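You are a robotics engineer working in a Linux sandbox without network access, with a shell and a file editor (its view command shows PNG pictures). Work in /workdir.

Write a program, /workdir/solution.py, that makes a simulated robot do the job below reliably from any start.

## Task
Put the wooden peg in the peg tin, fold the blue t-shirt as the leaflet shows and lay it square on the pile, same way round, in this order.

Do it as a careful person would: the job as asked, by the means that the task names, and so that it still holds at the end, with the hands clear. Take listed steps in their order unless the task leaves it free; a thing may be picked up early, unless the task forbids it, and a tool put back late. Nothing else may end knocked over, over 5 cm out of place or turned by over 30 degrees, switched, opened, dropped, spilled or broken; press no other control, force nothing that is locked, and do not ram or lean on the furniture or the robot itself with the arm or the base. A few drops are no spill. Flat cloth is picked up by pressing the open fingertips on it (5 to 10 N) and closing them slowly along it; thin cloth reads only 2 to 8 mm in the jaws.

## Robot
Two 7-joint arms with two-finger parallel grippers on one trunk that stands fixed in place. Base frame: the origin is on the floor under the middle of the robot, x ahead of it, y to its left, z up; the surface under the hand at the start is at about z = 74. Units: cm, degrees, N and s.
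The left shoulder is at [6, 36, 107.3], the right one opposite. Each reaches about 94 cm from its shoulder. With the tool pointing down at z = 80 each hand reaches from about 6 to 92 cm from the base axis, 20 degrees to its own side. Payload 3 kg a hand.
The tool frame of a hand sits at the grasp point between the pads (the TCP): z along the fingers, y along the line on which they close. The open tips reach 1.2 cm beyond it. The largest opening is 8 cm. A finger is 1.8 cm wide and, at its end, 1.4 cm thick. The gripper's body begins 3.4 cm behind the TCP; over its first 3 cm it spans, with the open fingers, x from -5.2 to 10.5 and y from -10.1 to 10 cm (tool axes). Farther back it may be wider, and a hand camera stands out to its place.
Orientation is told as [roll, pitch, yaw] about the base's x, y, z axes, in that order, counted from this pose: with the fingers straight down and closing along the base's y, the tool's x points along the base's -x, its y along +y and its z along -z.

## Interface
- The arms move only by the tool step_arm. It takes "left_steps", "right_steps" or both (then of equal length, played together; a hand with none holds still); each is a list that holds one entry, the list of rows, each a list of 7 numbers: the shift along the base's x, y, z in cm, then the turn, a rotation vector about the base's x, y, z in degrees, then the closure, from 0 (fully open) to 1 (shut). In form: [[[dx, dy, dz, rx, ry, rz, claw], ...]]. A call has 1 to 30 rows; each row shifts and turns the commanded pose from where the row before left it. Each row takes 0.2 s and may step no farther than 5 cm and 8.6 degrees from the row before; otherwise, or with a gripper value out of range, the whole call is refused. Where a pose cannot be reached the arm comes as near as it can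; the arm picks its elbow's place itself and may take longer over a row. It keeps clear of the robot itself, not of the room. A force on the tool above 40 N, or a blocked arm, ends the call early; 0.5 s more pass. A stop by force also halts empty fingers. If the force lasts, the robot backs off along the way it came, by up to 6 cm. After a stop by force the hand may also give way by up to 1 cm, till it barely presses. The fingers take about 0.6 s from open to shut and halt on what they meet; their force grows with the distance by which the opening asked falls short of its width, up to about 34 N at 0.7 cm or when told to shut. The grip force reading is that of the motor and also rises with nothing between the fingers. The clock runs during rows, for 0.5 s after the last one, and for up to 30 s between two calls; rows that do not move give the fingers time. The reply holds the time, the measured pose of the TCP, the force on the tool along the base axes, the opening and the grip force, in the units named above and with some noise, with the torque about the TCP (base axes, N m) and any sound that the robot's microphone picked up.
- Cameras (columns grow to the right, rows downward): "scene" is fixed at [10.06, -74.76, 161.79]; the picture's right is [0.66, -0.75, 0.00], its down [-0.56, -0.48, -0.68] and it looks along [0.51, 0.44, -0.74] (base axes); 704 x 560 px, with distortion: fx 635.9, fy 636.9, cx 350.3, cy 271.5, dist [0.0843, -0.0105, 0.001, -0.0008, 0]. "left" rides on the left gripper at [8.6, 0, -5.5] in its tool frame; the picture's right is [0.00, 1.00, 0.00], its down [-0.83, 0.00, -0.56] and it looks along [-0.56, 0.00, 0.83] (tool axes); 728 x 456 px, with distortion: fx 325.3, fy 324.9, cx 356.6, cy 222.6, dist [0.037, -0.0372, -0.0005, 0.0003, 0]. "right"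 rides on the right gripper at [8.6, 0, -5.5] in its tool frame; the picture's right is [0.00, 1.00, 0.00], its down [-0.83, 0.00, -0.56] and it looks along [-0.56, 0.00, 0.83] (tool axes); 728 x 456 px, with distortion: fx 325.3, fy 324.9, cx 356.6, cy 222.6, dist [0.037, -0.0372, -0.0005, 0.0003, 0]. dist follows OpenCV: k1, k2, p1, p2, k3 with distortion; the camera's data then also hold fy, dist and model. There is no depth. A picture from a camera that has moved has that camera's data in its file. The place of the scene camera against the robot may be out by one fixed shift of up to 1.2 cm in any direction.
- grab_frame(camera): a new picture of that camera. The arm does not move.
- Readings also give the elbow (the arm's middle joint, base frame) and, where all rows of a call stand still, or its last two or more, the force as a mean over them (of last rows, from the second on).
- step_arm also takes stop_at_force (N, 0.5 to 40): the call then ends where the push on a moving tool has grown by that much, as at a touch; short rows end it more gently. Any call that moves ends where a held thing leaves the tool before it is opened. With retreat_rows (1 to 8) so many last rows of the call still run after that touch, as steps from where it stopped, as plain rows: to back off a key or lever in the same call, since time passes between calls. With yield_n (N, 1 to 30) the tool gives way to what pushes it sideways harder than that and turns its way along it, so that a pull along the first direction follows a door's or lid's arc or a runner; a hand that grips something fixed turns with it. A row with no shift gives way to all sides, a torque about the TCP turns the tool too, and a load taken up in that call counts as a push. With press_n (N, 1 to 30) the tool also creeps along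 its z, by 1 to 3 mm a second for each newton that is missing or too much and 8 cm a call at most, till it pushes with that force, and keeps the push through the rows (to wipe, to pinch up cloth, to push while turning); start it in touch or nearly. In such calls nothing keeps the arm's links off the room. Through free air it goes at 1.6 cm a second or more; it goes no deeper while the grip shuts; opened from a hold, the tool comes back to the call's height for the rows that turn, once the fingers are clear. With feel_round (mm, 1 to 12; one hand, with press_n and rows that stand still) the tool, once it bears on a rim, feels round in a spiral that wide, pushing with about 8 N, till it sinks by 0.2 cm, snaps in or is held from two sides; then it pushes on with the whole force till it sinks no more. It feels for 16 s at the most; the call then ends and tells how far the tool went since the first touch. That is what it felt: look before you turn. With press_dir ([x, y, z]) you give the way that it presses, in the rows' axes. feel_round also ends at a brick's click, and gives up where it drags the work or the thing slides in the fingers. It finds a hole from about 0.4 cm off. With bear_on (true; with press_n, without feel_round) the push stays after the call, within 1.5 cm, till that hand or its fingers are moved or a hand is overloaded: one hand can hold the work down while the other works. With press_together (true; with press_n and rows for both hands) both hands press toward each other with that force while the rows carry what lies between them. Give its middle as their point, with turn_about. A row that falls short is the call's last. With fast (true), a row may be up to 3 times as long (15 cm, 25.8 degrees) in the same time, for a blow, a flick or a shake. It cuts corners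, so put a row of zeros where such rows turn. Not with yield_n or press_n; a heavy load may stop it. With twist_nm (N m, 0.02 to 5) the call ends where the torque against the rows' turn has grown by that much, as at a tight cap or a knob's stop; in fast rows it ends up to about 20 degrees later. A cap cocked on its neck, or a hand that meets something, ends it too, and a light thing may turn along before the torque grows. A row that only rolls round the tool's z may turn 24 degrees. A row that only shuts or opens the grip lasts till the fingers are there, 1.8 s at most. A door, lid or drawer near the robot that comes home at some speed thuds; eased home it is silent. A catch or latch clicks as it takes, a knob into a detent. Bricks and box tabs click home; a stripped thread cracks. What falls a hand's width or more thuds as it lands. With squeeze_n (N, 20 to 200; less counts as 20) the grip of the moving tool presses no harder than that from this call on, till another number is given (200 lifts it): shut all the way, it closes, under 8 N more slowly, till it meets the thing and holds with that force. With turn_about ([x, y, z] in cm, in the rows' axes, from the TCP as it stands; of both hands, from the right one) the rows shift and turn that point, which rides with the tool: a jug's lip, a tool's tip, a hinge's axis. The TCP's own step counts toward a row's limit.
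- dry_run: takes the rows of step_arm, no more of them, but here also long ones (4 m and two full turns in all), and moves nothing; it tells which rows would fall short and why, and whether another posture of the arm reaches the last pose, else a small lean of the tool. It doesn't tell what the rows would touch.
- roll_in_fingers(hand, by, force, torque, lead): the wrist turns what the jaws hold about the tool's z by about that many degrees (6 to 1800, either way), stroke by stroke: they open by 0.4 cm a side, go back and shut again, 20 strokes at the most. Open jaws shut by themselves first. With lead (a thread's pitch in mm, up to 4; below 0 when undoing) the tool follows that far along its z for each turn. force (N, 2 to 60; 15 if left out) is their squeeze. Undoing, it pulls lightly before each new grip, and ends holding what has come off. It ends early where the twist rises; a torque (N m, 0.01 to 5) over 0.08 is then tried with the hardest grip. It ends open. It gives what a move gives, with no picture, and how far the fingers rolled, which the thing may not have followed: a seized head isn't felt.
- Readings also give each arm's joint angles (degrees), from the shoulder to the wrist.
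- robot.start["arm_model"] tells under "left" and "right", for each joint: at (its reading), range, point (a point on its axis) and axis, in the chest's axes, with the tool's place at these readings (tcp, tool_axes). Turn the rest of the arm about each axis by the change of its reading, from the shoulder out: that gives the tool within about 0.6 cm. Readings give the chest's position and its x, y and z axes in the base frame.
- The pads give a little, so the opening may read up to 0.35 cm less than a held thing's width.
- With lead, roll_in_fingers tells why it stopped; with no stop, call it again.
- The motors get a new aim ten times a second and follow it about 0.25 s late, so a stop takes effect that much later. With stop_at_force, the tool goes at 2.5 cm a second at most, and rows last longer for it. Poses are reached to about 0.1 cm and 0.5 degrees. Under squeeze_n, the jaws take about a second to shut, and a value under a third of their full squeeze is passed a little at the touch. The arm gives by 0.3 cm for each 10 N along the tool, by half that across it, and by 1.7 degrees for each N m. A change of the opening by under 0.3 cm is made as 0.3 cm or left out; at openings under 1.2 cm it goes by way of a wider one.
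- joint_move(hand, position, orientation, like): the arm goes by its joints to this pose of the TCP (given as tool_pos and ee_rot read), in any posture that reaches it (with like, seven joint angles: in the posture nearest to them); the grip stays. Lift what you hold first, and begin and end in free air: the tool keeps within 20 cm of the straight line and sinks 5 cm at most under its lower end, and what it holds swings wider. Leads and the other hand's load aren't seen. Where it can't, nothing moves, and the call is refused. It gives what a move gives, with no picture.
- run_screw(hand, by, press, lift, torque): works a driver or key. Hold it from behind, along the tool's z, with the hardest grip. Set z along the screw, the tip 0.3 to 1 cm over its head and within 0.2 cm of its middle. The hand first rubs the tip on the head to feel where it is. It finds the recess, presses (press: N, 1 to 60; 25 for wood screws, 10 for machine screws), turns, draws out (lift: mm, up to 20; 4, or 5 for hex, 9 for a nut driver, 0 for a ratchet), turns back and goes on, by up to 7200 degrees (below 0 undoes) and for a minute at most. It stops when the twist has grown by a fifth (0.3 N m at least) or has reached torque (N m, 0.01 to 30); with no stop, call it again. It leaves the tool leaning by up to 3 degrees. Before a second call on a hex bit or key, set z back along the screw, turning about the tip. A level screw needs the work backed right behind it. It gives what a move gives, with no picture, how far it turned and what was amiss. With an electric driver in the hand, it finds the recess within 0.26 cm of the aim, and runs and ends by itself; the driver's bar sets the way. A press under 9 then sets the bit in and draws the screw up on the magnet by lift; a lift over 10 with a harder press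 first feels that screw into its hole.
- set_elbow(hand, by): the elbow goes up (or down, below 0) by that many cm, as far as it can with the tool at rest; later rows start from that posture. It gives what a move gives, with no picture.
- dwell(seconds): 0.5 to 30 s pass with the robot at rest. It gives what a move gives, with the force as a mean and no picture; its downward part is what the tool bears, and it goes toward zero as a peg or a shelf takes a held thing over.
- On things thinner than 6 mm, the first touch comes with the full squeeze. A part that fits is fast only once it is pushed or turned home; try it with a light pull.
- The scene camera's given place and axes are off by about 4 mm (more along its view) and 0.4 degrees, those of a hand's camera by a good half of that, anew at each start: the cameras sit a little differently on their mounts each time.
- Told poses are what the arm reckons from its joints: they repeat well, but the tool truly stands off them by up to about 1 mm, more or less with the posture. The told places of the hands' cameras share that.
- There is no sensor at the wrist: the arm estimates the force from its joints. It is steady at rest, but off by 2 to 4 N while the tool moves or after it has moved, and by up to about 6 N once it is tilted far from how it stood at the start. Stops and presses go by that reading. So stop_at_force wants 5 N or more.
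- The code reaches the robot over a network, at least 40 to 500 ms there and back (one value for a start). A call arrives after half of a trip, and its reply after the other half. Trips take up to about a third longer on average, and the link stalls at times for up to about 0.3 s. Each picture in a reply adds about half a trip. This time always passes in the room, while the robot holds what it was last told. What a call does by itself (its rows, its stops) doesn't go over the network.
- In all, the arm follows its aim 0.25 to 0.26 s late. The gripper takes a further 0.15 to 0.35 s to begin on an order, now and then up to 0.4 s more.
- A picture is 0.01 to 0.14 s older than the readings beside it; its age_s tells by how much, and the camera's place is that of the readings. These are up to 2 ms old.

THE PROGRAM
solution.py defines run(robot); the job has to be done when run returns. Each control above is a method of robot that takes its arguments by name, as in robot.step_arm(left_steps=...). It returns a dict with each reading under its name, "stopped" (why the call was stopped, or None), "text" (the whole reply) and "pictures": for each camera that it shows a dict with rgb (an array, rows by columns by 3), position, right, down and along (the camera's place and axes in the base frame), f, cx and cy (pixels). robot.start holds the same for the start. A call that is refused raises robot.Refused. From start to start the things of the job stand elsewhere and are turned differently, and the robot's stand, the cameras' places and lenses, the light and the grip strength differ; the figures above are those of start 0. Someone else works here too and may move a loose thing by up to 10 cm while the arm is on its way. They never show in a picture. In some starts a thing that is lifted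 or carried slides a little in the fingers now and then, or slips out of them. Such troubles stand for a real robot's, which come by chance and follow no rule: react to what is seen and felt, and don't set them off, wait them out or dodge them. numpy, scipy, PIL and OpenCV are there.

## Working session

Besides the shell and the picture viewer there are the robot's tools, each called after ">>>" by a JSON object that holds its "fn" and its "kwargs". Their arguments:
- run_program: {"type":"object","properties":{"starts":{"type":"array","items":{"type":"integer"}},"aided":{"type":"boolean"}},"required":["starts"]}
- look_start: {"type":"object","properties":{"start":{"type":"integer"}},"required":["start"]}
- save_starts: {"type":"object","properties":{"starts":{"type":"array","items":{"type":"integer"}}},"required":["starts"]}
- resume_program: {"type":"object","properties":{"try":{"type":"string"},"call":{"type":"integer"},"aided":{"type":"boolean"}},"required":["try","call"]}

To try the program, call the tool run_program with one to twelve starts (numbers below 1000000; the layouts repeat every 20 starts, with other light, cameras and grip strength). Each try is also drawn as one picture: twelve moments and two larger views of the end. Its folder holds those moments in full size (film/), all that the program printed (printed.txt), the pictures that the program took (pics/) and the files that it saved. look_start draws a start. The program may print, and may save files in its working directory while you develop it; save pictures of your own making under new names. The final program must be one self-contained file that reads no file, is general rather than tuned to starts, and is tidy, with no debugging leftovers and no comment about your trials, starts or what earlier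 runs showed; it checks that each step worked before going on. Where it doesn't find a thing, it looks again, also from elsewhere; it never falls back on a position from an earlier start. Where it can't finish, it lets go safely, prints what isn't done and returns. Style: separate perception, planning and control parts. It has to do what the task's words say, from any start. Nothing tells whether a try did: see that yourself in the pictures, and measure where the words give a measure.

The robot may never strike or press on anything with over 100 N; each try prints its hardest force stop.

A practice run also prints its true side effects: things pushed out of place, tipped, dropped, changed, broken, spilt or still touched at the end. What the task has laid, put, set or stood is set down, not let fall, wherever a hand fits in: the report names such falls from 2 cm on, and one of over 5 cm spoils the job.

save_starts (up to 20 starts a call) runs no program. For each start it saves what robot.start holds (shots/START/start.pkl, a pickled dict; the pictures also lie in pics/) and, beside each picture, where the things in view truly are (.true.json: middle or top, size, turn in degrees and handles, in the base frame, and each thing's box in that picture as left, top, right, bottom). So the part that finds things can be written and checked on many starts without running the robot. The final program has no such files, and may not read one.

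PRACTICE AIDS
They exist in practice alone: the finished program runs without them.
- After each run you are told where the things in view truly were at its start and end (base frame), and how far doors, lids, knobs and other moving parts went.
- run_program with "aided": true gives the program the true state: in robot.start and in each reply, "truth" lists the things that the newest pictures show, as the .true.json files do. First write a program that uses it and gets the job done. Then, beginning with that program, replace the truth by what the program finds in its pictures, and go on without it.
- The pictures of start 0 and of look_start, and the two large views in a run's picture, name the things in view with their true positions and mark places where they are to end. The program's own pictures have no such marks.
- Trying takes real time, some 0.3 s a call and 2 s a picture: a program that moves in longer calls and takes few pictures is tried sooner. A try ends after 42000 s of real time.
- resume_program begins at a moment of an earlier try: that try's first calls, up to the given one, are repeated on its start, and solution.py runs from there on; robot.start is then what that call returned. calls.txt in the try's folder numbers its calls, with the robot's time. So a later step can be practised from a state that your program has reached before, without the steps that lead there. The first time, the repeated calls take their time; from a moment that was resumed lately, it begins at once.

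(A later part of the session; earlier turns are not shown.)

```bash
cd /workdir && cat src/c_plan.py
```

```text
# ---------------------------------------------------------------- planning

V = dict(bite=2.9, lean=3.5, f=9.1, cuff_in=2.0, cuff_more=-0.6, cuff_back=-0.7, end_h=1.5, force=8.0,
         rel_gap=2.5, rel_sink=0.0, rel_len=3.0, hem_bite=2.3, hem_lean=8.0, hem_short=2.8, hem_h=2.2,
         hrel_gap=2.5, hrel_sink=0.0, hrel_len=3.5, pk_bite=3.2, pk_lean=6.0, lay_from=13.0, lay_in=3.6, lay_h=2.0, lay_bow=0.0, lay_lean=12.0,
         lay_gap=3.5, lay_up=0.3, lay_len=4.0, plean=27.0, pz=0.6, splay=(19.0, 8.5), s=-1)

SPARE = 2.0  # the room to spare that plans aim for
PARK = Pose(above((40.0, 42.0), 25.0), attitude(0.0), MAX_GAP)
# Balls that cover a hand, its camera and its wrist: place from the fingertips, and radius.
HAND_BALLS = np.array([[0.0, -7.5, 6.5, 2.7], [0.0, -2.5, 6.5, 2.7], [0.0, 2.5, 6.5, 2.7],
                       [0.0, 7.5, 6.5, 2.7], [-8.4, 0.0, 7.0, 2.5], [0.0, 0.0, 20.0, 6.5]])


def wrist(hand, pose):
    """The top of the hand, and the wrist's pivot, which lies beside it toward the shoulder."""
    axis = pose.rot.apply([0.0, 0.0, 1.0])
    top = pose.tip + 21.9 * axis
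    inward = np.cross(axis, np.cross(SHOULDER[hand] - top, axis))
    return top, top + 8.8 * inward / np.linalg.norm(inward)


def reach_margin(hand, pose):
    """How far the wrist is from the arm's full stretch and from its tightest bend."""
    span = distance(wrist(hand, pose)[1], SHOULDER[hand])
    return min(span - 22.5, 71.5 - span)


def crossing_margin(poses):
    """How far the left wrist stays from the right arm, where it reaches across in front of it."""
    top = wrist(LEFT, poses[LEFT])[0]
    return min(distance(top, SHOULDER[RIGHT]) - 21.0,
               distance(top, wrist(RIGHT, poses[RIGHT])[1]) - 16.5)


@dataclass(frozen=True)
class Room:
    """What the hands and the cloth have to keep clear of."""
    tin: np.ndarray
    leaflet: np.ndarray  # the near left corner of its ground
    front: float         # from this x on there is known to be table

    def from_tin(self, points):
        return np.linalg.norm(points[:, :2] - self.tin, axis=1) - TIN_RADIUS

    def from_leaflet(self, points, heights=0.0):
        """The leaflet stands like a tent, so its face recedes with the height."""
        return np.maximum(self.leaflet[0] + 0.35 * heights - points[:, 0],
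                          points[:, 1] - self.leaflet[1])

    def cloth_margins(self, outline):
        return [self.from_tin(outline).min(), self.from_leaflet(outline).min(),
                outline[:, 0].min() - self.front + SPARE]

    def hand_margins(self, hand, pose):
        balls, radii = pose.tip + pose.rot.apply(HAND_BALLS[:, :3]), HAND_BALLS[:, 3]
        heights = balls[:, 2] - TABLE_Z
        over_tin = heights - TIN_HEIGHT - 2 * PEG_RADIUS
        return [reach_margin(hand, pose), np.min(self.from_leaflet(balls, heights) - radii),
                np.min(np.maximum(self.from_tin(balls), over_tin) - radii)]


def best_choice(margins, effort, starts, steps):
    """The values that leave room to spare in all margins for the least effort."""
    def cost(values):
        return np.sum(np.minimum(np.array(margins(values)) - SPARE, 0.0) ** 2) + effort(values)

    simplex = np.vstack([np.zeros(len(steps)), np.diag(steps)])
    best = min((minimize(cost, start, method="Nelder-Mead",
                         options=dict(initial_simplex=start + simplex, xatol=0.4, fatol=0.02)).x
                for start in starts), key=cost)
    note("choice", np.round(best, 1), "worst margin %.1f #%d" % (min(margins(best)), np.argmin(margins(best))))
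    return best


def azimuth(hand, xy):
    return bearing(xy - SHOULDER[hand][:2])


def viewing_pose(hand, centre, height, yaw=0.0):
    """The pose in which a hand's camera looks down on a point, or the nearest within reach."""
    rot = attitude(yaw, 20.0 * heading(yaw))
    camera = above(centre - 0.14 * height * heading(yaw), height)
    ideal = Pose(camera - rot.apply([-8.6, 0.0, 5.5 + TIP_REACH]), rot)
    poses = [ideal.shifted(shift * heading(azimuth(hand, ideal.tip[:2])))
             for shift in sorted(range(-25, 10), key=abs)]
    return max(poses, key=lambda pose: min(reach_margin(hand, pose), 1.0))


# The peg is as long as the tin is wide. It is taken with the hand leant one way and put in with
# the hand leant the other way, so that it stands aslant on the tin's floor when it is let go.
PEG_SLANT = 50.0
PEG_GRIP_OFFSET = 1.4


@dataclass(frozen=True)
class PegGrip:
    hand: str
    lean: float

    def pick(self, peg, tin):
        """The pose astride the peg, rolled away from the tin if that stands close by."""
        outward = azimuth(self.hand, peg.origin)
        along = Frame(peg.origin, outward + wrap(peg.angle - outward, 180.0))
        along = along.moved(PEG_GRIP_OFFSET, 0.0)
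        a, b = along.local(tin)
        roll = -np.sign(b) * np.clip(5.0 * (12.0 - np.hypot(1.3 * a, b)), 0.0, 20.0)
        rot = attitude(0.0, along.vector(0.0, roll)) * attitude(along.angle, along.vector(self.lean, 0.0))
        return Pose(above(along.origin, 0.45 + 0.035 * abs(roll)), rot, 3.8)

    def yaw_at(self, tin):
        return azimuth(self.hand, tin) - 90.0 * SIDE_OF[self.hand]

    def put(self, tin, drawn_back):
        """The pose with the peg's end on the tin's floor by its wall, or drawn back along the peg."""
        along = Frame(tin, self.yaw_at(tin))
        run, rise = (PEG_LENGTH / 2 + PEG_GRIP_OFFSET + drawn_back) * heading(PEG_SLANT)
        return Pose(above(along.point(run - 2.5, 0.0), 0.55 + rise),
                    attitude(along.angle, along.vector(self.lean - PEG_SLANT, 0.0)))


def plan_peg_grip(peg, tin):
    """The first grip with which a hand reaches both things."""
    return max((PegGrip(hand, lean) for hand in HANDS for lean in (22.0, 12.0)), key=lambda grip: min(
        1.0, *(reach_margin(grip.hand, pose) for pose in (grip.pick(peg, tin), grip.put(tin, 0.0)))))


@dataclass(frozen=True)
class Pinch:
    """A grip on a cloth's edge: one finger on the cloth, the other on the table beside it."""
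    edge: np.ndarray  # the point of the edge that is taken
    outward: float    # the direction from the cloth over that edge
    bite: float       # how much cloth goes between the fingers
    thickness: float  # how high the cloth lies there
    rot: Rotation

    @property
    def gap(self):
        return self.bite + 0.8

    @property
    def least_gap(self):
        """What the shut fingers read at least, when they have all the layers."""
        return 0.06 + 0.15 * self.thickness

    @property
    def held(self):
        """The point of the cloth that ends at the fingertips."""
        return self.edge - self.bite * heading(self.outward)

    def pose(self, clearance):
        middle = self.held + heading(self.outward) * self.gap / 2
        return Pose(above(middle, self.thickness + clearance), self.rot, self.gap)


def side_pinches(shirt, side):
    """The left hand takes the side seam by the hem, the right the cuff, where they lie out."""
    edges = {}
    if shirt.extent(side, (0.0, 0.3)) > V["f"] + 2.0:
        edges[LEFT] = 2.5, shirt.side_edge(side, (0.03, 0.25))
    if shirt.extent(side, (0.55, 1.0)) > V["f"] + 2.5:
        tip, cuff = shirt.cuff(side)
        edges[RIGHT] = tip - V["cuff_in"], cuff
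    pinches = {}
    for hand, (a, edge) in edges.items():
        yaw = shirt.frame.angle + edge.angle
        outward = yaw + 90 * side
        pinches[hand] = Pinch(shirt.frame.point(a, edge.at(a)), outward, V["bite"], 0.4,
                              attitude(yaw, V["lean"] * heading(outward)))
    return pinches


def side_fold_paths(frame, pinches, side):
    """Arches that take the pinched edges to their mirror images in the crease."""
    crease = side * V["f"]
    paths = {}
    for hand, pinch in pinches.items():
        a, b = frame.local(pinch.held)
        slant = wrap(pinch.outward - 90 - frame.angle, 180.0)
        more, back = (V["cuff_more"], V["cuff_back"]) if hand == RIGHT else (0, 0)
        paths[hand] = []
        for part in parts(12):
            cos, sin = heading(180 * part)
            tip = above(frame.point(a - back * part, crease + (b - crease) * cos - side * more * part),
                        0.3 + 0.8 * abs(b - crease) * sin + (V["end_h"] - 0.3) * part)
            lean = V["lean"] * (1 - part) * heading(pinch.outward)
            paths[hand].append(Pose(tip, attitude(frame.angle + slant * cos, lean)))
    return paths


def side_fold_poses(shirt, side):
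    """The hands' poses at the beginning and at the end of a side fold."""
    pinches = side_pinches(shirt, side)
    paths = side_fold_paths(shirt.frame, pinches, side)
    return [(hand, pose) for hand in pinches for pose in (
        pinches[hand].pose(0.0), paths[hand][-1].shifted(shirt.frame.vector(0.0, -3.0 * side)))]


def first_side(room, shirt):
    """The left side goes in first, unless the hands have no room there."""
    return max((1, -1), key=lambda side: min(
        0.5, *(min(room.hand_margins(*pose)) for pose in side_fold_poses(shirt, side))))


PAIR_SPREAD = 6.3  # from a folded shirt's axis to each of two hands that hold one edge of it


def pair_pose(hand, frame, height, lean, splay=(12.0, 12.0)):
    """One of two hands back to back across the axes, leant apart to make room for the wrists."""
    side = SIDE_OF[hand]
    return Pose(above(frame.point(0.0, side * PAIR_SPREAD), height),
                attitude(frame.angle - 90 * side,
                         frame.vector(lean, side * splay[HANDS.index(hand)])))


def hem_pinches(strip):
    hem = strip.lower_edge()
    return {hand: Pinch(strip.frame.point(hem.at(side * PAIR_SPREAD), side * PAIR_SPREAD),
                        strip.frame.angle + 180, V["hem_bite"], 1.2,
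                        pair_pose(hand, strip.frame, 0.0, -V["hem_lean"]).rot)
            for hand, side in SIDE_OF.items()}


def hem_fold_paths(strip, pinches, draw):
    """The hands draw the strip toward the robot by `draw`, then take its hem to the collar."""
    start = np.mean([strip.frame.local(pinch.held)[0] for pinch in pinches.values()])
    radius = (strip.length - V["hem_short"] - start) / 2
    stations = [(start - draw * part, 1.2, -V["hem_lean"]) for part in parts(1 + int(draw / 1.5))]
    for part in parts(18):
        cos, sin = heading(180 * part)
        stations.append((start - draw + radius * (1 - cos),
                         0.5 + 0.75 * radius * sin ** 1.3 + (V["hem_h"] - 0.5) * part,
                         -V["hem_lean"] * (1 - part)))
    return {hand: [pair_pose(hand, strip.frame.moved(a, 0.0), height, lean)
                   for a, height, lean in stations] for hand in HANDS}


def sliding_poses(shirt, side):
    """Where the hands press to slide a shirt: on its folded side, or on both if `side` is 0."""
    return {hand: Pose(above(shirt.frame.point(a, 4.5 * side), 1.2), attitude(shirt.frame.angle),
                       2.0 if side else MAX_GAP)
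            for hand, a in ((LEFT, 3.5), (RIGHT, shirt.length - 8.5))}


def place_for_side_fold(room, shirt, side):
    """Where a shirt with the other side folded in should lie for this side to be folded."""
    sliding = sliding_poses(shirt, -side)
    poses = side_fold_poses(shirt, side) + list(sliding.items())
    outline = shirt.points[::20]

    def margins(move):
        place = shirt.frame.moved(*move)
        found = room.cloth_margins(place.world(outline))
        for hand, pose in poses:
            found += room.hand_margins(hand, pose.carried(shirt.frame, place))
        for pose in sliding.values():  # the spread side can be pulled along, but not pushed
            shift = pose.carried(shirt.frame, place).tip - pose.tip
            found.append(SPARE - shift[:2] @ shirt.frame.vector(0.0, 2.0 * side))
        return found

    return shirt.frame.moved(*best_choice(margins, sliding_effort, [np.zeros(3)], (3, -5 * side, 4)))


def sliding_effort(move):
    return 0.002 * float(np.dot(move, move))


def place_for_hem_fold(room, strip):
    """Where the strip should lie for its hem to be taken, and how far it is then drawn in."""
    pinches = hem_pinches(strip)
    paths = hem_fold_paths(strip, pinches, 0.0)
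    before = [(hand, pinch.pose(3.0)) for hand, pinch in pinches.items()]
    before += sliding_poses(strip, 0).items()
    after = [(hand, pose) for hand, path in paths.items()
             for pose in (path[2], path[-1].shifted(strip.frame.vector(V["hrel_len"], 0.0)))]
    outline = strip.points[::20]

    def margins(values):
        place = strip.frame.moved(*values[:3])
        found = room.cloth_margins(place.world(outline))
        for frame, poses in ((place, before), (place.moved(-abs(values[3]), 0.0), after)):
            for hand, pose in poses:
                found += room.hand_margins(hand, pose.carried(strip.frame, frame))
        return found

    best = best_choice(margins, lambda values: sliding_effort(values[:3]) + 0.05 * abs(values[3]),
                       [np.zeros(4)], (4, 5, 4, 3))
    return strip.frame.moved(*best[:3]), abs(best[3])


def folded_ground(middle):
    """Points that cover a folded shirt whose middle lies in these axes."""
    span = np.linspace(-0.52, 0.52, 7)
    return middle.world([(a * FOLDED_LENGTH, b * FOLDED_WIDTH) for a in span for b in span])


def packet_pinches(end):
    """Both hands on the packet's near end, where the axes `end` point in over it."""
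    s = V["s"]
    poses = {hand: pair_pose(hand, end, 0.0, s * V["pk_lean"], V["splay"]) for hand in HANDS}
    return {hand: Pinch(pose.tip[:2], end.angle + 90 - 90 * s, V["pk_bite"], 2.4 if s > 0 else 2.0, pose.rot)
            for hand, pose in poses.items()}


HANG = 21.0  # the height of the fingertips at which a packet held by one end just hangs free


def lifting_paths(end):
    """Up with the held end, till the packet hangs."""
    s = V["s"]
    return {hand: [pair_pose(hand, end.moved(-s * (V["pk_bite"] + 0.45 * HANG * part ** 1.5), 0.0),
                             0.6 + (HANG + PILE_HEIGHT) * part, s * V["pk_lean"] * (1 - part), V["splay"])
                   for part in parts(8)] for hand in HANDS}


def laying_paths(held_end, pile):
    """Over to the fold of the pile (its middle's axes), then down toward its collar."""
    s = V["s"]
    lifted = held_end.moved(-s * (V["pk_bite"] + 0.45 * HANG), 0.0)
    start, end = pile.moved(s * V["lay_from"], 0.0), pile.moved(s * (V["lay_in"] - FOLDED_LENGTH / 2), 0.0)
    top, bottom = HANG + PILE_HEIGHT + 0.6, PILE_HEIGHT + V["lay_h"]
    eased = [part - np.sin(2 * np.pi * part) / (2 * np.pi) for part in parts(14)]
    stations = [(lifted.toward(start, part), top, 0.0) for part in eased]
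    for part in parts(14):
        cos, sin = heading(90 * part)
        k = V["lay_bow"]
        stations.append((start.toward(end, k * sin + (1 - k) * part),
                         bottom + (top - bottom) * (k * cos + (1 - k) * (1 - part)), -s * V["lay_lean"] * part))
    return {hand: [pair_pose(hand, *station, V["splay"]) for station in stations] for hand in HANDS}


def pushing_pose(pile, side, stand_off):
    """The open fingertips low against one side of the pile, with the hand leant away from it."""
    tip = above(pile.point(0.0, side * (FOLDED_WIDTH / 2 + 1.0 + stand_off)), V["pz"] if side > 0 else 0.7)
    lean = V["plean"] if side > 0 else 0.0
    return Pose(tip, attitude(pile.angle + 90, pile.vector(0.0, lean)), MAX_GAP)


@dataclass(frozen=True)
class Meeting:
    """The arc on which the pile comes within reach of both hands, and the packet's place by it."""
    home: Frame
    length: float
    turn: float
    stagger: float

    def pile(self, part=1.0):
        return self.home.swung(self.length * part, self.turn * part)

    @property
    def packet(self):
        return self.pile().moved(self.stagger, FOLDED_WIDTH + 4.5)


def plan_meeting(room, home):
    def margins(values):
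        meeting = Meeting(home, *values)
        pile, packet = meeting.pile(), meeting.packet
        found = [SPARE + meeting.length - 25.0 * abs(np.radians(meeting.turn)),
                 SPARE + (25.0 - abs(pile.angle)) / 3]
        for frame in (meeting.pile(0.5), pile, packet):
            found += room.cloth_margins(folded_ground(frame))
        s = V["s"]
        for frame, a, height, lean in ((packet, FOLDED_LENGTH / 2, 4.0, V["pk_lean"]),
                                       (pile, V["lay_from"], HANG + PILE_HEIGHT, 0.0),
                                       (pile, -FOLDED_LENGTH / 2 - 1.0, 12.0, -V["lay_lean"])):
            poses = {hand: pair_pose(hand, frame.moved(s * a, 0.0), height, s * lean, V["splay"]) for hand in HANDS}
            found.append(crossing_margin(poses))
            for hand, pose in poses.items():
                found += room.hand_margins(hand, pose)
        return found

    return Meeting(home, *best_choice(
        margins, lambda values: 0.03 * values[0] + 0.0003 * values[1] ** 2 + 0.004 * values[2] ** 2,
        [np.array([20.0, angle - home.angle, 0.0]) for angle in (0.0, 15.0, 30.0)], (5, 10, 4)))


def turning_place(room, meeting):
    """The place nearest to the packet's at which it has room to be turned round."""
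    rim = np.hypot(FOLDED_WIDTH, FOLDED_LENGTH) / 2 * heading(np.arange(0, 360, 15)).T
    return meeting.packet.origin + best_choice(
        lambda shift: room.cloth_margins(meeting.packet.origin + shift + rim),
        sliding_effort, [np.zeros(2)], (2, -2))
```

```bash
cd /workdir && cat src/d_ctl.py src/e_job.py
```

```text
# ----------------------------------------------------------------- control

class Arms:
    """Moves the hands and keeps the newest readings."""

    MAX_ROWS = 30
    EMPTY_GAP = 0.1  # shut fingers that read less hold nothing

    def __init__(self, robot):
        self.robot = robot
        self.readings = dict(robot.start)
        self.asked_gap = {hand: self.gap(hand) if self.gap(hand) > 1.8 else 0.0 for hand in HANDS}

    def gap(self, hand):
        return min(float(self.readings[hand + "_finger_gap"]), MAX_GAP)

    def holds(self, hand):
        return self.asked_gap[hand] == 0.0 and self.gap(hand) > self.EMPTY_GAP

    def pose(self, hand):
        rot = Rotation.from_euler("xyz", self.readings[hand + "_ee_rot"], degrees=True)
        return Pose(self.readings[hand + "_tool_pos"] - rot.apply([0.0, 0.0, TIP_REACH]), rot)

    def picture(self, hand):
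        picture = self.robot.grab_frame(camera=hand)["pictures"][hand]
        return {**picture, "rgb": np.ascontiguousarray(picture["rgb"], np.uint8),
                "gap": self.gap(hand)}

    def send(self, rows, **options):
        """Plays rows of (shift, turn, gap) for each hand; returns why it was stopped, if it was."""
        for first in range(0, len(next(iter(rows.values()))), self.MAX_ROWS):
            steps = {}
            for hand, all_rows in rows.items():
                part = all_rows[first:first + self.MAX_ROWS]
                steps[hand + "_steps"] = [[[float(x) for x in (*shift, *turn, 1 - gap / MAX_GAP)]
                                           for shift, turn, gap in part]]
                self.asked_gap[hand] = part[-1][2]
            reply = self.robot.step_arm(**steps, **options)
            self.readings.update(reply)
            if reply["stopped"]:
                return reply["stopped"]
        return None

    def rows_along(self, paths, step, turn=8.0):
        """Rows that take each hand through its poses, the hands keeping in step."""
        here = {hand: self.pose(hand).opened(self.asked_gap[hand]) for hand in paths}
        rows = {hand: [] for hand in paths}
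        for poses in zip(*paths.values()):
            legs = {}
            for hand, pose in zip(paths, poses):
                pose = pose.opened(here[hand].gap if pose.gap is None else pose.gap)
                legs[hand] = (pose.tcp - here[hand].tcp,
                              (pose.rot * here[hand].rot.inv()).as_rotvec(degrees=True), pose.gap)
                here[hand] = pose
            count = 1 + int(max(max(np.linalg.norm(shift) / step, np.linalg.norm(spin) / turn)
                                for shift, spin, _ in legs.values()))
            for hand, (shift, spin, gap) in legs.items():
                rows[hand] += [(shift / count, spin / count, gap)] * count
        return rows

    def check_arrived(self, paths):
        for hand, path in paths.items():
            if distance(self.pose(hand).tip, path[-1].tip) > 1.5:
                raise JobError(f"the {hand} hand didn't get where it was sent")

    def follow(self, paths, step=4.8):
        """Takes each hand through its list of poses."""
        stopped = self.send(self.rows_along(paths, step))
        if stopped:
            raise JobError(stopped)
        self.check_arrived(paths)

    def carry(self, paths, step=4.8):
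        """Follows paths with something in each hand; ends with False where that slips out."""
        stopped = self.send(self.rows_along(paths, step))
        if not all(self.holds(hand) for hand in paths):
            return False
        if stopped:
            raise JobError(stopped)
        self.check_arrived(paths)
        return True

    def progress(self, paths):
        """The index of the poses that the hands are nearest to."""
        return int(np.argmin(np.sum([[distance(self.pose(hand).tip, pose.tip) for pose in path]
                                     for hand, path in paths.items()], axis=0)))

    def feel_along(self, paths, force, step=1.0):
        """Follows paths slowly; stops, and returns True, where a hand meets this force."""
        return bool(self.send(self.rows_along(paths, step), stop_at_force=force))

    def press_along(self, paths, force, step, turn):
        """Follows paths at the hands' present height, pressing down with this force."""
        level = {hand: [pose.at_height(self.pose(hand).height) for pose in path]
                 for hand, path in paths.items()}
        self.send(self.rows_along(level, step, turn), press_n=force)
        self.check_arrived(level)

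    def set_gap(self, hands, gap):
        self.send({hand: [(np.zeros(3), np.zeros(3), gap)] for hand in hands})

    def press(self, hands, force, rows=5):
        """Lets the fingertips creep down till they press with this force."""
        self.send({hand: [(np.zeros(3), np.zeros(3), self.asked_gap[hand])] * rows
                   for hand in hands}, press_n=force)

    def pinch(self, pinches, force):
        """Sweeps each outer finger up to the inner one, which stays pressed on the cloth."""
        count = int(max(pinch.gap for pinch in pinches.values()) / 0.45)
        rows = {}
        for hand, pinch in pinches.items():
            shift = np.append(-heading(pinch.outward) * (pinch.gap - 0.4) / 2 / count, 0.0)
            rows[hand] = [(shift, np.zeros(3), pinch.gap * (1 - part)) for part in parts(count)]
            rows[hand] += [(np.zeros(3), np.zeros(3), 0.0)] * 2
        self.send(rows, press_n=force)

    def let_go(self, hands, gap, onward, rise=0.0):
        """Opens and strokes onward, which lays the pinched edge flat, then lifts the hands."""
        snap(self, *hands)
        self.set_gap(hands, gap)
        self.follow({hand: [self.pose(hand).shifted(onward * part, up)
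                            for part, up in ((0.33, rise), (0.67, rise), (1, rise), (1, 4.0), (1, 8.0))]
                     for hand in hands})

    def stand_down(self):
        """Sets down what the hands hold, opens them and lifts them clear."""
        holding = [hand for hand in HANDS if self.holds(hand)]
        if holding:
            self.feel_along({hand: [self.pose(hand).at_height(1.0)] for hand in holding}, 6.0)
            self.set_gap(holding, 2.5)
        self.send({hand: [(np.array([0.0, 0.0, 3.0]), np.zeros(3), self.asked_gap[hand])] * 4
                   for hand in HANDS})


# ----------------------------------------------------------------- the job

ATTEMPTS = 3
# Other places to look from when a thing isn't seen: shifts along x and y, and up.
OTHER_VIEWS = ((0.0, 0.0, 0.0), (7.0, 0.0, 8.0), (-6.0, -9.0, 4.0), (4.0, 9.0, 4.0))
WORK_AREA = {LEFT: np.array([49.0, 14.0]), RIGHT: np.array([50.0, -32.0])}


class Job:
    def __init__(self, arms):
        self.arms = arms
        self.tin = self.room = self.shirt = self.pile = None

    # Looking

    def look(self, hand, centre, height, find, yaw=0.0):
        """Looks down on a place, and again from elsewhere, till `find` makes out its thing."""
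        for *shift, rise in OTHER_VIEWS:
            pose = viewing_pose(hand, centre + shift, height + rise, yaw)
            if self.arms.holds(hand):
                self.arms.carry({hand: [pose]})
            else:
                self.arms.follow({LEFT: [PARK], hand: [pose.opened(MAX_GAP)]})
            try:
                return find(self.arms.picture(hand))
            except NotSeen as error:
                note("NOT SEEN", error)
                failure = error
        raise failure

    def look_at_shirt(self, name, centre, height, thickness, measure, yaw=0.0):
        """Measures the shirt from straight above, following it if it lies elsewhere."""
        def find(picture):
            shirt = measure(cloth_patches(picture, centre, 0.85 * height, thickness)[0])
            show(name, picture, shirt, thickness)
            return shirt

        for _ in range(ATTEMPTS):
            self.shirt = self.look(RIGHT, centre, height, find, yaw)
            if distance(self.shirt.middle.origin, centre) < 4.0:
                return
            centre = self.shirt.middle.origin

    def look_at_long_shirt(self, name, frame, side, half_width):
        """Measures the shirt before its hem is folded, with its axis taken from one side."""
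        self.look_at_shirt(name, frame.point(self.shirt.length / 2, 0.0), 48.0, 0.5, lambda outline:
                           Garment(outline, frame).squared_to_side(side, half_width))

    def look_at_strip(self, name, frame):
        self.look_at_shirt(name, frame.point(self.shirt.length / 2, 0.0), 48.0, 0.7, lambda outline:
                           Garment(outline, frame).squared(FOLDED_SIDES))

    def look_at_packet(self, name, middle, yaw):
        self.look_at_shirt(name, middle.origin, 38.0, 1.3, lambda outline:
                           garment_along(outline, middle.angle).squared(FOLDED_SIDES), yaw)

    def look_at_pile(self, centre, yaw=0.0):
        for _ in range(ATTEMPTS):
            def find(picture):
                pile = find_pile(picture, centre, 30.0)
                show("pile", picture, pile, 3.4)
                return pile
            self.pile = self.look(RIGHT, centre + 5.0 * heading(yaw), 42.0, find, yaw)
            if distance(self.pile.middle.origin, centre) < 4.0:
                return
            centre = self.pile.middle.origin

    def survey(self):
        """Finds the spread shirt, the pile and the leaflet behind them."""
        centre = WORK_AREA[RIGHT]

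        def find(picture):
            pile = find_pile(picture, centre, 55.0)
            return (find_spread_shirt(picture, centre, 55.0), pile,
                    find_leaflet(picture, pile.middle.origin + [30.0, 15.0], (20.0, 45.0)))

        shirt, self.pile, leaflet = self.look(RIGHT, centre, 58.0, find)
        self.look_at_shirt("flat", shirt, 50.0, 0.3, spread_garment)
        self.room = Room(self.tin, leaflet, self.shirt.outline[:, 0].min())
        note(self.room, self.pile.middle)

    # The peg

    def put_peg_in_tin(self):
        centre = WORK_AREA[LEFT]
        for _ in range(2 * ATTEMPTS):
            self.arms.follow({hand: [viewing_pose(hand, WORK_AREA[hand], 50.0)] for hand in HANDS})
            self.tin = self.look(LEFT, centre, 50.0, lambda picture: find_tin(picture, centre, 38.0))
            peg = self.look(LEFT, centre, 50.0,
                            lambda picture: find_peg(picture, centre, 36.0, self.tin))
            grip = plan_peg_grip(peg, self.tin)
            if self.pick_up_peg(grip, peg) and self.set_peg_down(grip):
                return
        raise JobError("the peg didn't get into the tin")

    def pick_up_peg(self, grip, seen):
        """Returns False if the peg has moved away, was missed or slipped out."""
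        arms, hand = self.arms, grip.hand
        peg = self.look(hand, seen.origin, 26.0,
                        lambda picture: find_peg(picture, seen.origin, 18.0, self.tin))
        astride = grip.pick(peg, self.tin)
        arms.follow({hand: [astride.at_height(8.0)]})
        try:
            now = find_peg(arms.picture(hand), peg.origin, 8.0, self.tin)
        except NotSeen:
            return False
        if distance(now.origin, peg.origin) > 1.3 or abs(wrap(now.angle - peg.angle, 180.0)) > 12:
            return False
        arms.feel_along({hand: [astride]}, 8.0)
        arms.set_gap((hand,), 0.0)
        if abs(arms.gap(hand) - 2 * PEG_RADIUS) > 0.7:
            arms.set_gap((hand,), astride.gap)
            arms.follow({hand: [astride.at_height(11.0)]})
            return False
        return arms.carry({hand: [astride.at_height(11.0).opened(0.0)]})

    def look_at_tin(self, grip, aside):
        """Looks from a little to one side, if a held peg would hide it."""
        along = Frame(self.tin, grip.yaw_at(self.tin))
        self.tin = self.look(grip.hand, along.point(0.0, aside * SIDE_OF[grip.hand]), 26.0,
                             lambda picture: find_tin(picture, self.tin, 13.0), along.angle)

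    def set_peg_down(self, grip):
        """Returns whether the peg is seen in the tin afterwards."""
        arms, hand = self.arms, grip.hand
        for _ in range(ATTEMPTS):
            self.look_at_tin(grip, 7.0)
            entry = grip.put(self.tin, 3.0)
            if not (arms.holds(hand) and arms.carry({hand: [entry.shifted(up=3.0)]})):
                break
            try:
                if distance(find_tin(arms.picture(hand), self.tin, 3.0), self.tin) > 1.2:
                    continue
            except NotSeen:
                continue
            arms.feel_along({hand: [entry, grip.put(self.tin, 0.0)]}, 7.0)
            arms.set_gap((hand,), 2 * PEG_RADIUS + 1.0)
            arms.follow({hand: [arms.pose(hand).shifted(up=up) for up in (1.5, 9.0)]})
            break
        else:
            raise JobError("the tin doesn't stay where it is seen")
        self.look_at_tin(grip, 0.0)
        return tin_holds_peg(arms.picture(hand), self.tin)

    # Handling cloth

    def reach_in(self, poses):
        """The left hand goes in low first, so that the right arm can pass over it."""
        for hand, pose in poses.items():
            self.arms.follow({hand: [pose.at_height(11.0), pose]})

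    def pair_up(self, pinches, frame):
        """Brings the hands back to back from the two sides."""
        self.arms.follow({hand: [pinch.pose(9.0).opened(MAX_GAP).shifted(
            frame.vector(0.0, 6.0 * SIDE_OF[hand]) - 5.0 * heading(pinch.outward))]
            for hand, pinch in pinches.items()})

    def take(self, pinches):
        """Pinches the cloth, again and deeper with a hand that gets too little of it."""
        arms, pinches = self.arms, dict(pinches)
        hands = list(pinches)
        for _ in range(ATTEMPTS):
            arms.follow({hand: [pinches[hand].pose(2.5).opened(MAX_GAP)] for hand in hands})
            for hand in hands:
                pinch = pinches[hand]
                offset = cloth_edge_offset(arms.picture(hand), pinch.edge, pinch.outward,
                                           pinch.thickness / 2)
                note("edge offset", hand, offset)
                if offset is not None:
                    pinches[hand] = replace(pinch, edge=pinch.edge + offset * heading(pinch.outward))
            arms.follow({hand: [pinches[hand].pose(clearance) for clearance in (
                2.2, 1.8, 1.4, 0.8, 0.5 - 0.4 * pinches[hand].thickness)] for hand in hands})
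            arms.press(hands, V["force"], 5 + int(pinch.thickness))
            arms.pinch({hand: pinches[hand] for hand in hands}, V["force"])
            snap(arms, *hands)
            hands = [hand for hand in hands if not pinches[hand].least_gap < arms.gap(hand) < 1.5]
            if not hands:
                return pinches
            note("PINCH AGAIN", hands)
            arms.follow({hand: [arms.pose(hand).shifted(up=1.0)] for hand in hands})
            arms.set_gap(hands, MAX_GAP)
            for hand in hands:
                pinches[hand] = replace(pinches[hand], bite=pinches[hand].bite + 0.5)
        raise JobError("the fingers don't get hold of the cloth")

    def slide_shirt(self, place, side):
        """Slides the shirt under both hands; returns False if it is near enough as it lies."""
        arms, frame = self.arms, self.shirt.frame
        poses = sliding_poses(self.shirt, side)
        if all(distance(pose.carried(frame, place).tip, pose.tip) < 1.2 for pose in poses.values()):
            return False
        self.reach_in({hand: pose.at_height(4.0) for hand, pose in poses.items()})
        arms.follow({hand: [pose] for hand, pose in poses.items()})
        arms.press(HANDS, 5.0)
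        arms.press_along({hand: [pose.carried(frame, frame.toward(place, part)) for part in parts(3)]
                          for hand, pose in poses.items()}, 5.0, 1.4, 3.0)
        arms.follow({hand: [arms.pose(hand).shifted(up=up) for up in (2.0, 9.0)] for hand in HANDS})
        return True

    # Folding

    def fold_shirt(self):
        self.survey()
        half_width = self.shirt.width(BELOW_SLEEVES) / 2
        side = first_side(self.room, self.shirt)
        self.fold_side(side, half_width)
        place = place_for_side_fold(self.room, self.shirt, -side)
        if self.slide_shirt(place, side):
            self.look_at_long_shirt("slid", place, -side, half_width)
        self.fold_side(-side, self.shirt.width(BELOW_SLEEVES) - half_width)
        self.shirt = self.shirt.squared(FOLDED_SIDES)
        self.fold_hem()

    def fold_side(self, side, other_half):
        """Folds one side in; the other side's edge lies `other_half` from the axis."""
        arms = self.arms
        for _ in range(ATTEMPTS):
            frame, pinches = self.shirt.frame, side_pinches(self.shirt, side)
            self.reach_in({hand: pinch.pose(2.5).opened(MAX_GAP) for hand, pinch in pinches.items()})
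            paths = side_fold_paths(frame, self.take(pinches), side)
            if not arms.carry(paths, 3.0):
                note("SLIP")
                arms.follow({hand: path[arms.progress(paths):] for hand, path in paths.items()}, 3.0)
            arms.let_go(paths, V["rel_gap"], frame.vector(0.0, -V["rel_len"] * side), -V["rel_sink"])
            self.look_at_long_shirt("side", frame, -side, other_half)
            if not side_pinches(self.shirt, side):
                return
        raise JobError("a side of the shirt doesn't stay folded in")

    def fold_hem(self):
        arms = self.arms
        for _ in range(ATTEMPTS):
            place, draw = place_for_hem_fold(self.room, self.shirt)
            if self.slide_shirt(place, 0):
                self.look_at_strip("strip", place)
            strip, pinches = self.shirt, hem_pinches(self.shirt)
            self.pair_up(pinches, strip.frame)
            paths = hem_fold_paths(strip, self.take(pinches), draw)
            if arms.carry(paths, 3.5):
                break
            note("SLIP")
            self.lay_back(paths, strip.frame.vector(-3.0, 0.0))
            self.look_at_strip("strip", strip.frame)
        else:
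            raise JobError("the hem keeps slipping out of the fingers")
        arms.let_go(HANDS, V["hrel_gap"], strip.frame.vector(V["hrel_len"], 0.0), -V["hrel_sink"])
        self.part_hands(strip.frame)
        self.look_at_packet("hem", strip.frame.moved(0.75 * strip.length - draw, 0.0), 0.0)
        if (abs(self.shirt.length - FOLDED_LENGTH) > 4.0
                or abs(self.shirt.width(FOLDED_SIDES) - FOLDED_WIDTH) > 4.0):
            raise JobError("the folded shirt doesn't have the leaflet's size")

    def lay_back(self, paths, outward):
        """After a slip, takes what is still held back to where it lay."""
        reached = self.arms.progress(paths)
        self.arms.follow({hand: path[reached::-1] for hand, path in paths.items()}, 3.0)
        self.arms.let_go(HANDS, 2.5, outward)

    def part_hands(self, frame):
        self.arms.follow({LEFT: [self.arms.pose(LEFT).shifted((0.0, 14.0), 6.0)]})

    # Onto the pile

    def lay_on_pile(self):
        self.look_at_pile(self.pile.middle.origin)
        meeting = plan_meeting(self.room, self.pile.middle)
        note(meeting, meeting.pile(), meeting.packet)
        self.turn_packet(turning_place(self.room, meeting), meeting.packet)
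        self.push_pile([meeting.pile(part) for part in np.linspace(0, 1, 13)], -1)
        self.look_at_pile(meeting.pile().origin, 60.0)
        self.look_at_packet("turned", meeting.packet.moved(0.0, 0.0, 180.0), 60.0)
        self.turn_over(self.pile.middle)
        pile = self.pile
        self.look_at_shirt("laid", pile.middle.origin + [5, 0], 42.0, 5.2, lambda outline: Garment(outline, pile.frame)) if False else None
        picture = self.look(RIGHT, pile.middle.origin + 5 * heading(60), 42.0, lambda p: p, 60.0)
        show("laid", picture, Garment(cloth_patches(picture, pile.middle.origin, 30, 5.2)[0], pile.frame), 5.2); snap(self.arms, "scene")
        self.push_pile([meeting.pile(part) for part in np.linspace(1, 0, 13)], 1)
        picture = self.look(RIGHT, meeting.home.origin + 5 * heading(0), 42.0, lambda p: p, 0.0)
        show("end", picture, Garment(cloth_patches(picture, meeting.home.origin, 30, 5.2)[0], meeting.home.moved(-11, 0)), 5.2); snap(self.arms, "scene")

    def turn_packet(self, turning_place, goal):
        """Turns the packet round under the fingertips, so that its fold lies away from the robot."""
        arms, middle = self.arms, self.shirt.middle
        yaw = middle.angle - 85.0
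        turn = 1.04 * (goal.angle + 180.0 - middle.angle)  # the cloth lags behind the fingers
        pose = Pose(above(middle.origin, 1.6), attitude(yaw), MAX_GAP)
        arms.follow({RIGHT: [pose.at_height(12.0), pose.at_height(4.5), pose]})
        arms.press((RIGHT,), 4.0, 6)
        path = [Pose(above(turning_place, 0.0), attitude(yaw + turn * part))
                for part in np.linspace(0, 1, 4)]
        arms.press_along({RIGHT: path + [replace(path[-1], tip=above(goal.origin, 0.0))]},
                         4.0, 2.0, 8.0)
        arms.follow({RIGHT: [arms.pose(RIGHT).shifted(up=up) for up in (1.5, 4.0, 12.0)]})

    def push_pile(self, frames, side):
        """Pushes the pile from one side through these places of its middle."""
        arms = self.arms
        ready = pushing_pose(frames[0], side, 2.5)
        arms.follow({RIGHT: [ready.at_height(14.0), ready.at_height(4.0), ready.at_height(2.0), ready]})
        blocked = arms.feel_along({RIGHT: [pushing_pose(frame, side, 0.0) for frame in frames]}, 15.0, 4.0)
        note("PUSH", blocked, arms.readings["right_wrist_force"], arms.readings["right_ft_torque"])
        away = frames[-1].vector(0.0, 3.0 * side)
        arms.follow({RIGHT: [arms.pose(RIGHT).shifted(away, up) for up in (0.5, 13.0)]})
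        if blocked:
            raise JobError("the pile doesn't slide")

    def turn_over(self, pile):
        """Lifts the packet by its collar end and lays it, fold first and face up, on the pile."""
        arms, s = self.arms, V["s"]
        for _ in range(ATTEMPTS):
            packet = self.shirt
            end = Frame(packet.frame.point((packet.length - 0.3) * (s < 0), 0.0), wrap(packet.frame.angle + 180.0))
            pinches = packet_pinches(end)
            self.pair_up(pinches, end)
            self.take(pinches)
            lifting = lifting_paths(end)
            if arms.carry(lifting):
                break
            note("SLIP")
            self.lay_back(lifting, end.vector(3.0 * s, 0.0))
            self.part_hands(end)
            self.look_at_packet("again", self.shirt.middle, 60.0)
        else:
            raise JobError("the folded shirt keeps slipping out of the fingers")
        snap(arms, LEFT, RIGHT, "scene")
        if not arms.carry(laying_paths(end, pile)):
            raise JobError("the folded shirt slipped out of the fingers")
        arms.let_go(HANDS, V["lay_gap"], pile.vector(-V["lay_len"] * s, 0.0), V["lay_up"])
        self.part_hands(pile)


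def run(robot):
    arms = Arms(robot)
    job = Job(arms)
    job.put_peg_in_tin()
    if V.get("quick"):
        job.survey()
        job.look_at_pile(job.pile.middle.origin)
        meeting = plan_meeting(job.room, job.pile.middle)
        note(meeting, meeting.pile(), meeting.packet)
        pickle.dump((job.shirt.outline, job.shirt.frame.origin, job.shirt.frame.angle, job.room.tin, job.room.leaflet, job.room.front, meeting.home.origin, meeting.home.angle), open("state.pkl", "wb"))
        job.push_pile([meeting.home.swung(-s, -s / 2) for s in np.linspace(0, 10, 6)], 1)
        return
    job.fold_shirt()
    job.lay_on_pile()
```

```bash
cd /workdir && cat dev/debug.py dev/variants.py dev/t_plan.py dev/grid.py dev/mont.py; ls runs | tail -30
```

```text
# ======== development only
import traceback, pickle
_log = open("log.txt", "w")
_shots = []
def note(*a):
    print(*a, file=_log, flush=True)
def snap(arms, *cams):
    for c in cams:
        _shots.append(0)
        cv2.imwrite("s%02d_%s.jpg" % (len(_shots), c), np.asarray(arms.robot.grab_frame(camera=c)["pictures"][c]["rgb"])[:, :, ::-1])
_n = [0]
def show(name, picture, g, height):
    L = g.length
    ar, br = ((-5, 50), (-28, 28)) if L > 32 else ((-5, 29), (-17, 17))
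    v = TopView(picture, g.frame.moved(np.mean(ar), 0), ((ar[1] - ar[0]) / 2, br[1]), height, (br[1] - br[0]) / 480)
    v.corner = np.array([ar[0], br[0]])
    im = v.rgb.copy()
    for p in ((g.points - v.corner) / v.pixel).round().astype(int)[::6]: cv2.circle(im, (int(p[0]), int(p[1])), 0, (255, 255, 0))
    for b in (-9.3, 0, 9.3):
        y = int((b - br[0]) / v.pixel); im[y, ::6] = 255
    im = np.ascontiguousarray(im.transpose(1, 0, 2)[::-1, ::-1, ::-1])
    _n[0] += 1
    cv2.imwrite("o%02d_%s.jpg" % (_n[0], name), im)
    try:
        part = (0.08, 0.5) if name in ("flat", "side", "slid") else (0.1, 0.85)
        l, r = g.side_edge(1, part), g.side_edge(-1, part)
        note("SHOW", name, np.round(g.frame.origin, 2), "ang %.1f len %.2f left %.2f..%.2f right %.2f..%.2f ext %.1f %.1f a0 %.1f hemang %.1f" % (g.frame.angle, L, l.at(0), l.at(L), r.at(0), r.at(L), g.extent(1), g.extent(-1), g.lower_edge().offset, g.lower_edge().angle))
    except JobError as e: note("SHOW", name, e)
_send = Arms.send
def _logged(self, rows, **o):
    s = _send(self, rows, **o); r = self.readings
    who = [f.name for f in traceback.extract_stack()[-4:-1]]
    note("t=%.1f" % r["t"], "/".join(who), *["| %s %s %s F%s gap %.2f gf %.0f q%s" % (h[0], np.round(self.pose(h).tip, 1).tolist(), np.round(r[h + "_ee_rot"]).astype(int).tolist(), np.round(r[h + "_wrist_force"]).astype(int).tolist(), r[h + "_finger_gap"], r[h + "_finger_force"], np.round(r[h + "_joint angles"]).astype(int).tolist()) for h in rows])
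    extra = [l for l in r["text"].split("\n") if not l.startswith(("t:", "left_", "right_", "chest", "left joints", "right joints"))]
    if extra: note("   !!", extra)
    return s
Arms.send = _logged
_pic = Arms.picture
def _picture(self, hand):
    r = self.robot.grab_frame(camera=hand); p = r["pictures"][hand]
    for t in r.get("truth", []):
        if "shirt" in t["name"] and "leaf" not in t["name"] and p["position"][2] > 100: note("   truth", {k: v for k, v in t.items() if k in ("centre", "yaw", "top_z", "own_corners", "neck")})
    return {**p, "rgb": np.ascontiguousarray(p["rgb"], np.uint8), "gap": self.gap(hand)}
Arms.picture = _picture
_run = run
def run(robot):
    k = int(np.argmin(np.linalg.norm(np.array(LAYOUTS) - robot.start["left_tool_pos"], axis=1)))
    if "V" in globals(): V.update(VARIANTS.get(k, {}))
    note("layout", k, VARIANTS.get(k, {}))
    try:
        _run(robot)
    except Exception as e:
        note(traceback.format_exc()); print("EXC", repr(e)[:200])
LAYOUTS = [[53.71, 21.25, 106.46], [65.1, 24.63, 108.18], [58.1, 10.08, 106.42], [60.4, 19.41, 106.03], [47.91, 20.92, 102.74], [64.3, 21.6, 98.8], [55.73, 21.79, 102.31], [48.54, 18.94, 102.86], [56.2, 10.97, 101.72], [55.15, 2.65, 105.81], [66.42, 15.63, 99.95], [58.82, 16.59, 103.92], [53.23, 19.14, 107.93], [57.97, 21.5, 103.43], [53.1, 26.42, 107.01], [58.02, 30.55, 106.04], [51.61, 11.82, 102.71], [57.65, 26.66, 104.2], [51.66, 21.54, 100.9], [55.59, 16.95, 98.35]]
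_A = [dict(), dict(cuff_more=-1.2, cuff_back=0.0), dict(cuff_more=0.0, cuff_back=-1.4, rel_gap=3.2), dict(bite=2.5, cuff_in=1.6)]
_B = [dict(), dict(hem_bite=2.0, hem_short=2.6), dict(hrel_gap=2.0, hrel_sink=0.3, hrel_len=4.5)]
_C = [dict(), dict(pk_bite=4.0, lay_in=4.2, lay_len=5.0), dict(pk_bite=3.5, lay_in=3.8, lay_from=12.0, lay_h=1.5, lay_gap=2.6, lay_up=0.3, lay_len=5.0), dict(pk_bite=2.7, lay_in=3.0, lay_h=1.7, lay_from=12.0), dict(lay_lean=22.0, lay_bow=0.3, lay_from=14.0, pk_lean=9.0)]
_K = (0, 1, 3, 4, 5, 6, 7, 8, 13, 17, 11, 14)
VARIANTS = {k: {**_A[i % 4], **_B[i % 3], **(_C[i % 5] if i < 10 else dict(s=1, lay_from=14.0, lay_in=4.6))} for i, k in enumerate(_K)}
import sys,glob,pickle,time,numpy as np,os,cv2
sys.path.insert(0,'/workdir'); sys.path.insert(0,'/workdir/dev'); os.chdir('/workdir/tmp'); import solution as S
os.chdir('/workdir')
from mont import mont
log=[]; S.note=lambda *a: log.append(' '.join(map(str,a[1:])).replace('worst margin ',''))
def folded(g,side):
    p=g.points.copy(); m=side*p[:,1]>9.2; p[m,1]=side*9.2
    return S.Garment(g.frame.world(p),g.frame)
def moved(g,f): return S.Garment(f.world(g.points),f)
ims=[]
for k in range(20):
    f=sorted(glob.glob(f'runs/01[12]_start{k}/state.pkl'))[-1]
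    o,org,ang,tin,leaf,front,ho,ha=pickle.load(open(f,'rb')); log.clear(); t0=time.time()
    room=S.Room(tin,leaf,front); g=S.spread_garment(o); home=S.Frame(ho,ha)
    im=np.full((340,480,3),255,np.uint8)
    px=lambda p: np.stack([(35-np.asarray(p)[...,1])*4,(102-np.asarray(p)[...,0])*4],-1).astype(np.int32)
    def poly(p,c,t=1): cv2.polylines(im,[px(p)],True,c,t)
    rect=lambda f: f.world([(-11,-9),(11,-9),(13,0),(11,9),(-11,9)])
    poly(o,(200,200,200)); cv2.circle(im,tuple(map(int,px(tin))),17,(0,0,200),2); poly([leaf,leaf+[0,-42],leaf+[20,-42],leaf+[20,0]],(0,0,0),2); poly([(front,40),(front,-90)],(0,0,0))
    side=S.first_side(room,g); m1=min(min(room.hand_margins(*p)) for p in S.side_fold_poses(g,side))
    g=folded(g,side); g=moved(g,S.place_for_side_fold(room,g,-side)); poly(g.outline,(255,200,100))
    g=folded(g,-side); pl,draw=S.place_for_hem_fold(room,g); g=moved(g,pl); poly(g.outline,(255,0,0))
    pk=g.frame.moved(0.75*g.length-draw,0); poly(rect(pk),(255,0,0),2)
    mt=S.plan_meeting(room,home); tp=S.turning_place(room,mt)
    poly(rect(home),(0,150,0)); poly(rect(mt.pile()),(0,150,0),2); poly(rect(mt.packet),(200,0,200),2); cv2.circle(im,tuple(map(int,px(tp))),57,(200,0,200),1)
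    cv2.putText(im,str(k),(5,20),0,0.7,(0,0,0),2); ims.append(im)
    print(k,side,'%.1f'%m1,' | '.join(log),'%.1fs'%(time.time()-t0))
mont(ims,'tmp/m.png',5,400)
import sys,cv2,glob,numpy as np
# grid.py run cols scale name k...
run,cols,sc,name=sys.argv[1],int(sys.argv[2]),float(sys.argv[3]),sys.argv[4]
ks=sys.argv[5:] or sorted((d.split('start')[1] for d in glob.glob(f'runs/{run}_start*')),key=int)
ims=[]
for nm in name.split(','):
  for k in ks:
    fs=sorted(glob.glob(f'runs/{run}_start{k}/o*_{nm}.jpg'))
    if not fs: continue
    im=cv2.imread(fs[-1]); im=im[15:-15,115:-115] if nm=='strip' else im[15:-15,0:] if nm in('side','slid') else im[15:-15,45:-45]
    im=cv2.resize(im,None,fx=sc,fy=sc,interpolation=cv2.INTER_AREA); im=np.clip(im*1.35,0,255).astype(np.uint8); cv2.putText(im,k+' '+nm,(3,14),0,0.5,(0,255,255),1); ims.append(im)
h=max(i.shape[0] for i in ims); w=max(i.shape[1] for i in ims)
ims=[cv2.copyMakeBorder(i,0,h-i.shape[0],0,w-i.shape[1],0) for i in ims]
while len(ims)%cols: ims.append(ims[0]*0)
cv2.imwrite('tmp/m.png',np.vstack([np.hstack(ims[i:i+cols]) for i in range(0,len(ims),cols)]))
import sys,glob,cv2,numpy as np,os
def mont(files,out,cols=3,w=560):
    h=int(w*float(os.environ.get("AR",0.7))); ims=[]
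    for f in files:
        im=cv2.imread(f) if isinstance(f,str) else f
        s=min(w/im.shape[1],h/im.shape[0]); im=cv2.resize(im,None,fx=s,fy=s,interpolation=cv2.INTER_AREA)
        c=np.zeros((h,w,3),np.uint8); c[:im.shape[0],:im.shape[1]]=im[:h,:w]
        if isinstance(f,str): cv2.putText(c,f.replace('runs/','').replace('/pics','')[:-4],(3,14),0,0.5,(0,255,255),1)
        ims.append(c)
    while len(ims)%cols: ims.append(np.zeros_like(ims[0]))
    cv2.imwrite(out,np.vstack([np.hstack(ims[i:i+cols]) for i in range(0,len(ims),cols)]))
if __name__=='__main__':
    mont(sys.argv[3:],'tmp/m.png',int(sys.argv[1]),int(sys.argv[2]))
012_start2
012_start3
012_start4
012_start5
012_start6
012_start7
013_start0
013_start1
013_start10
013_start12
013_start16
013_start18
013_start2
013_start3
013_start4
013_start5
013_start6
013_start9
014_start0
014_start1
014_start11
014_start13
014_start14
014_start17
014_start3
014_start4
014_start5
014_start6
014_start7
014_start8
```

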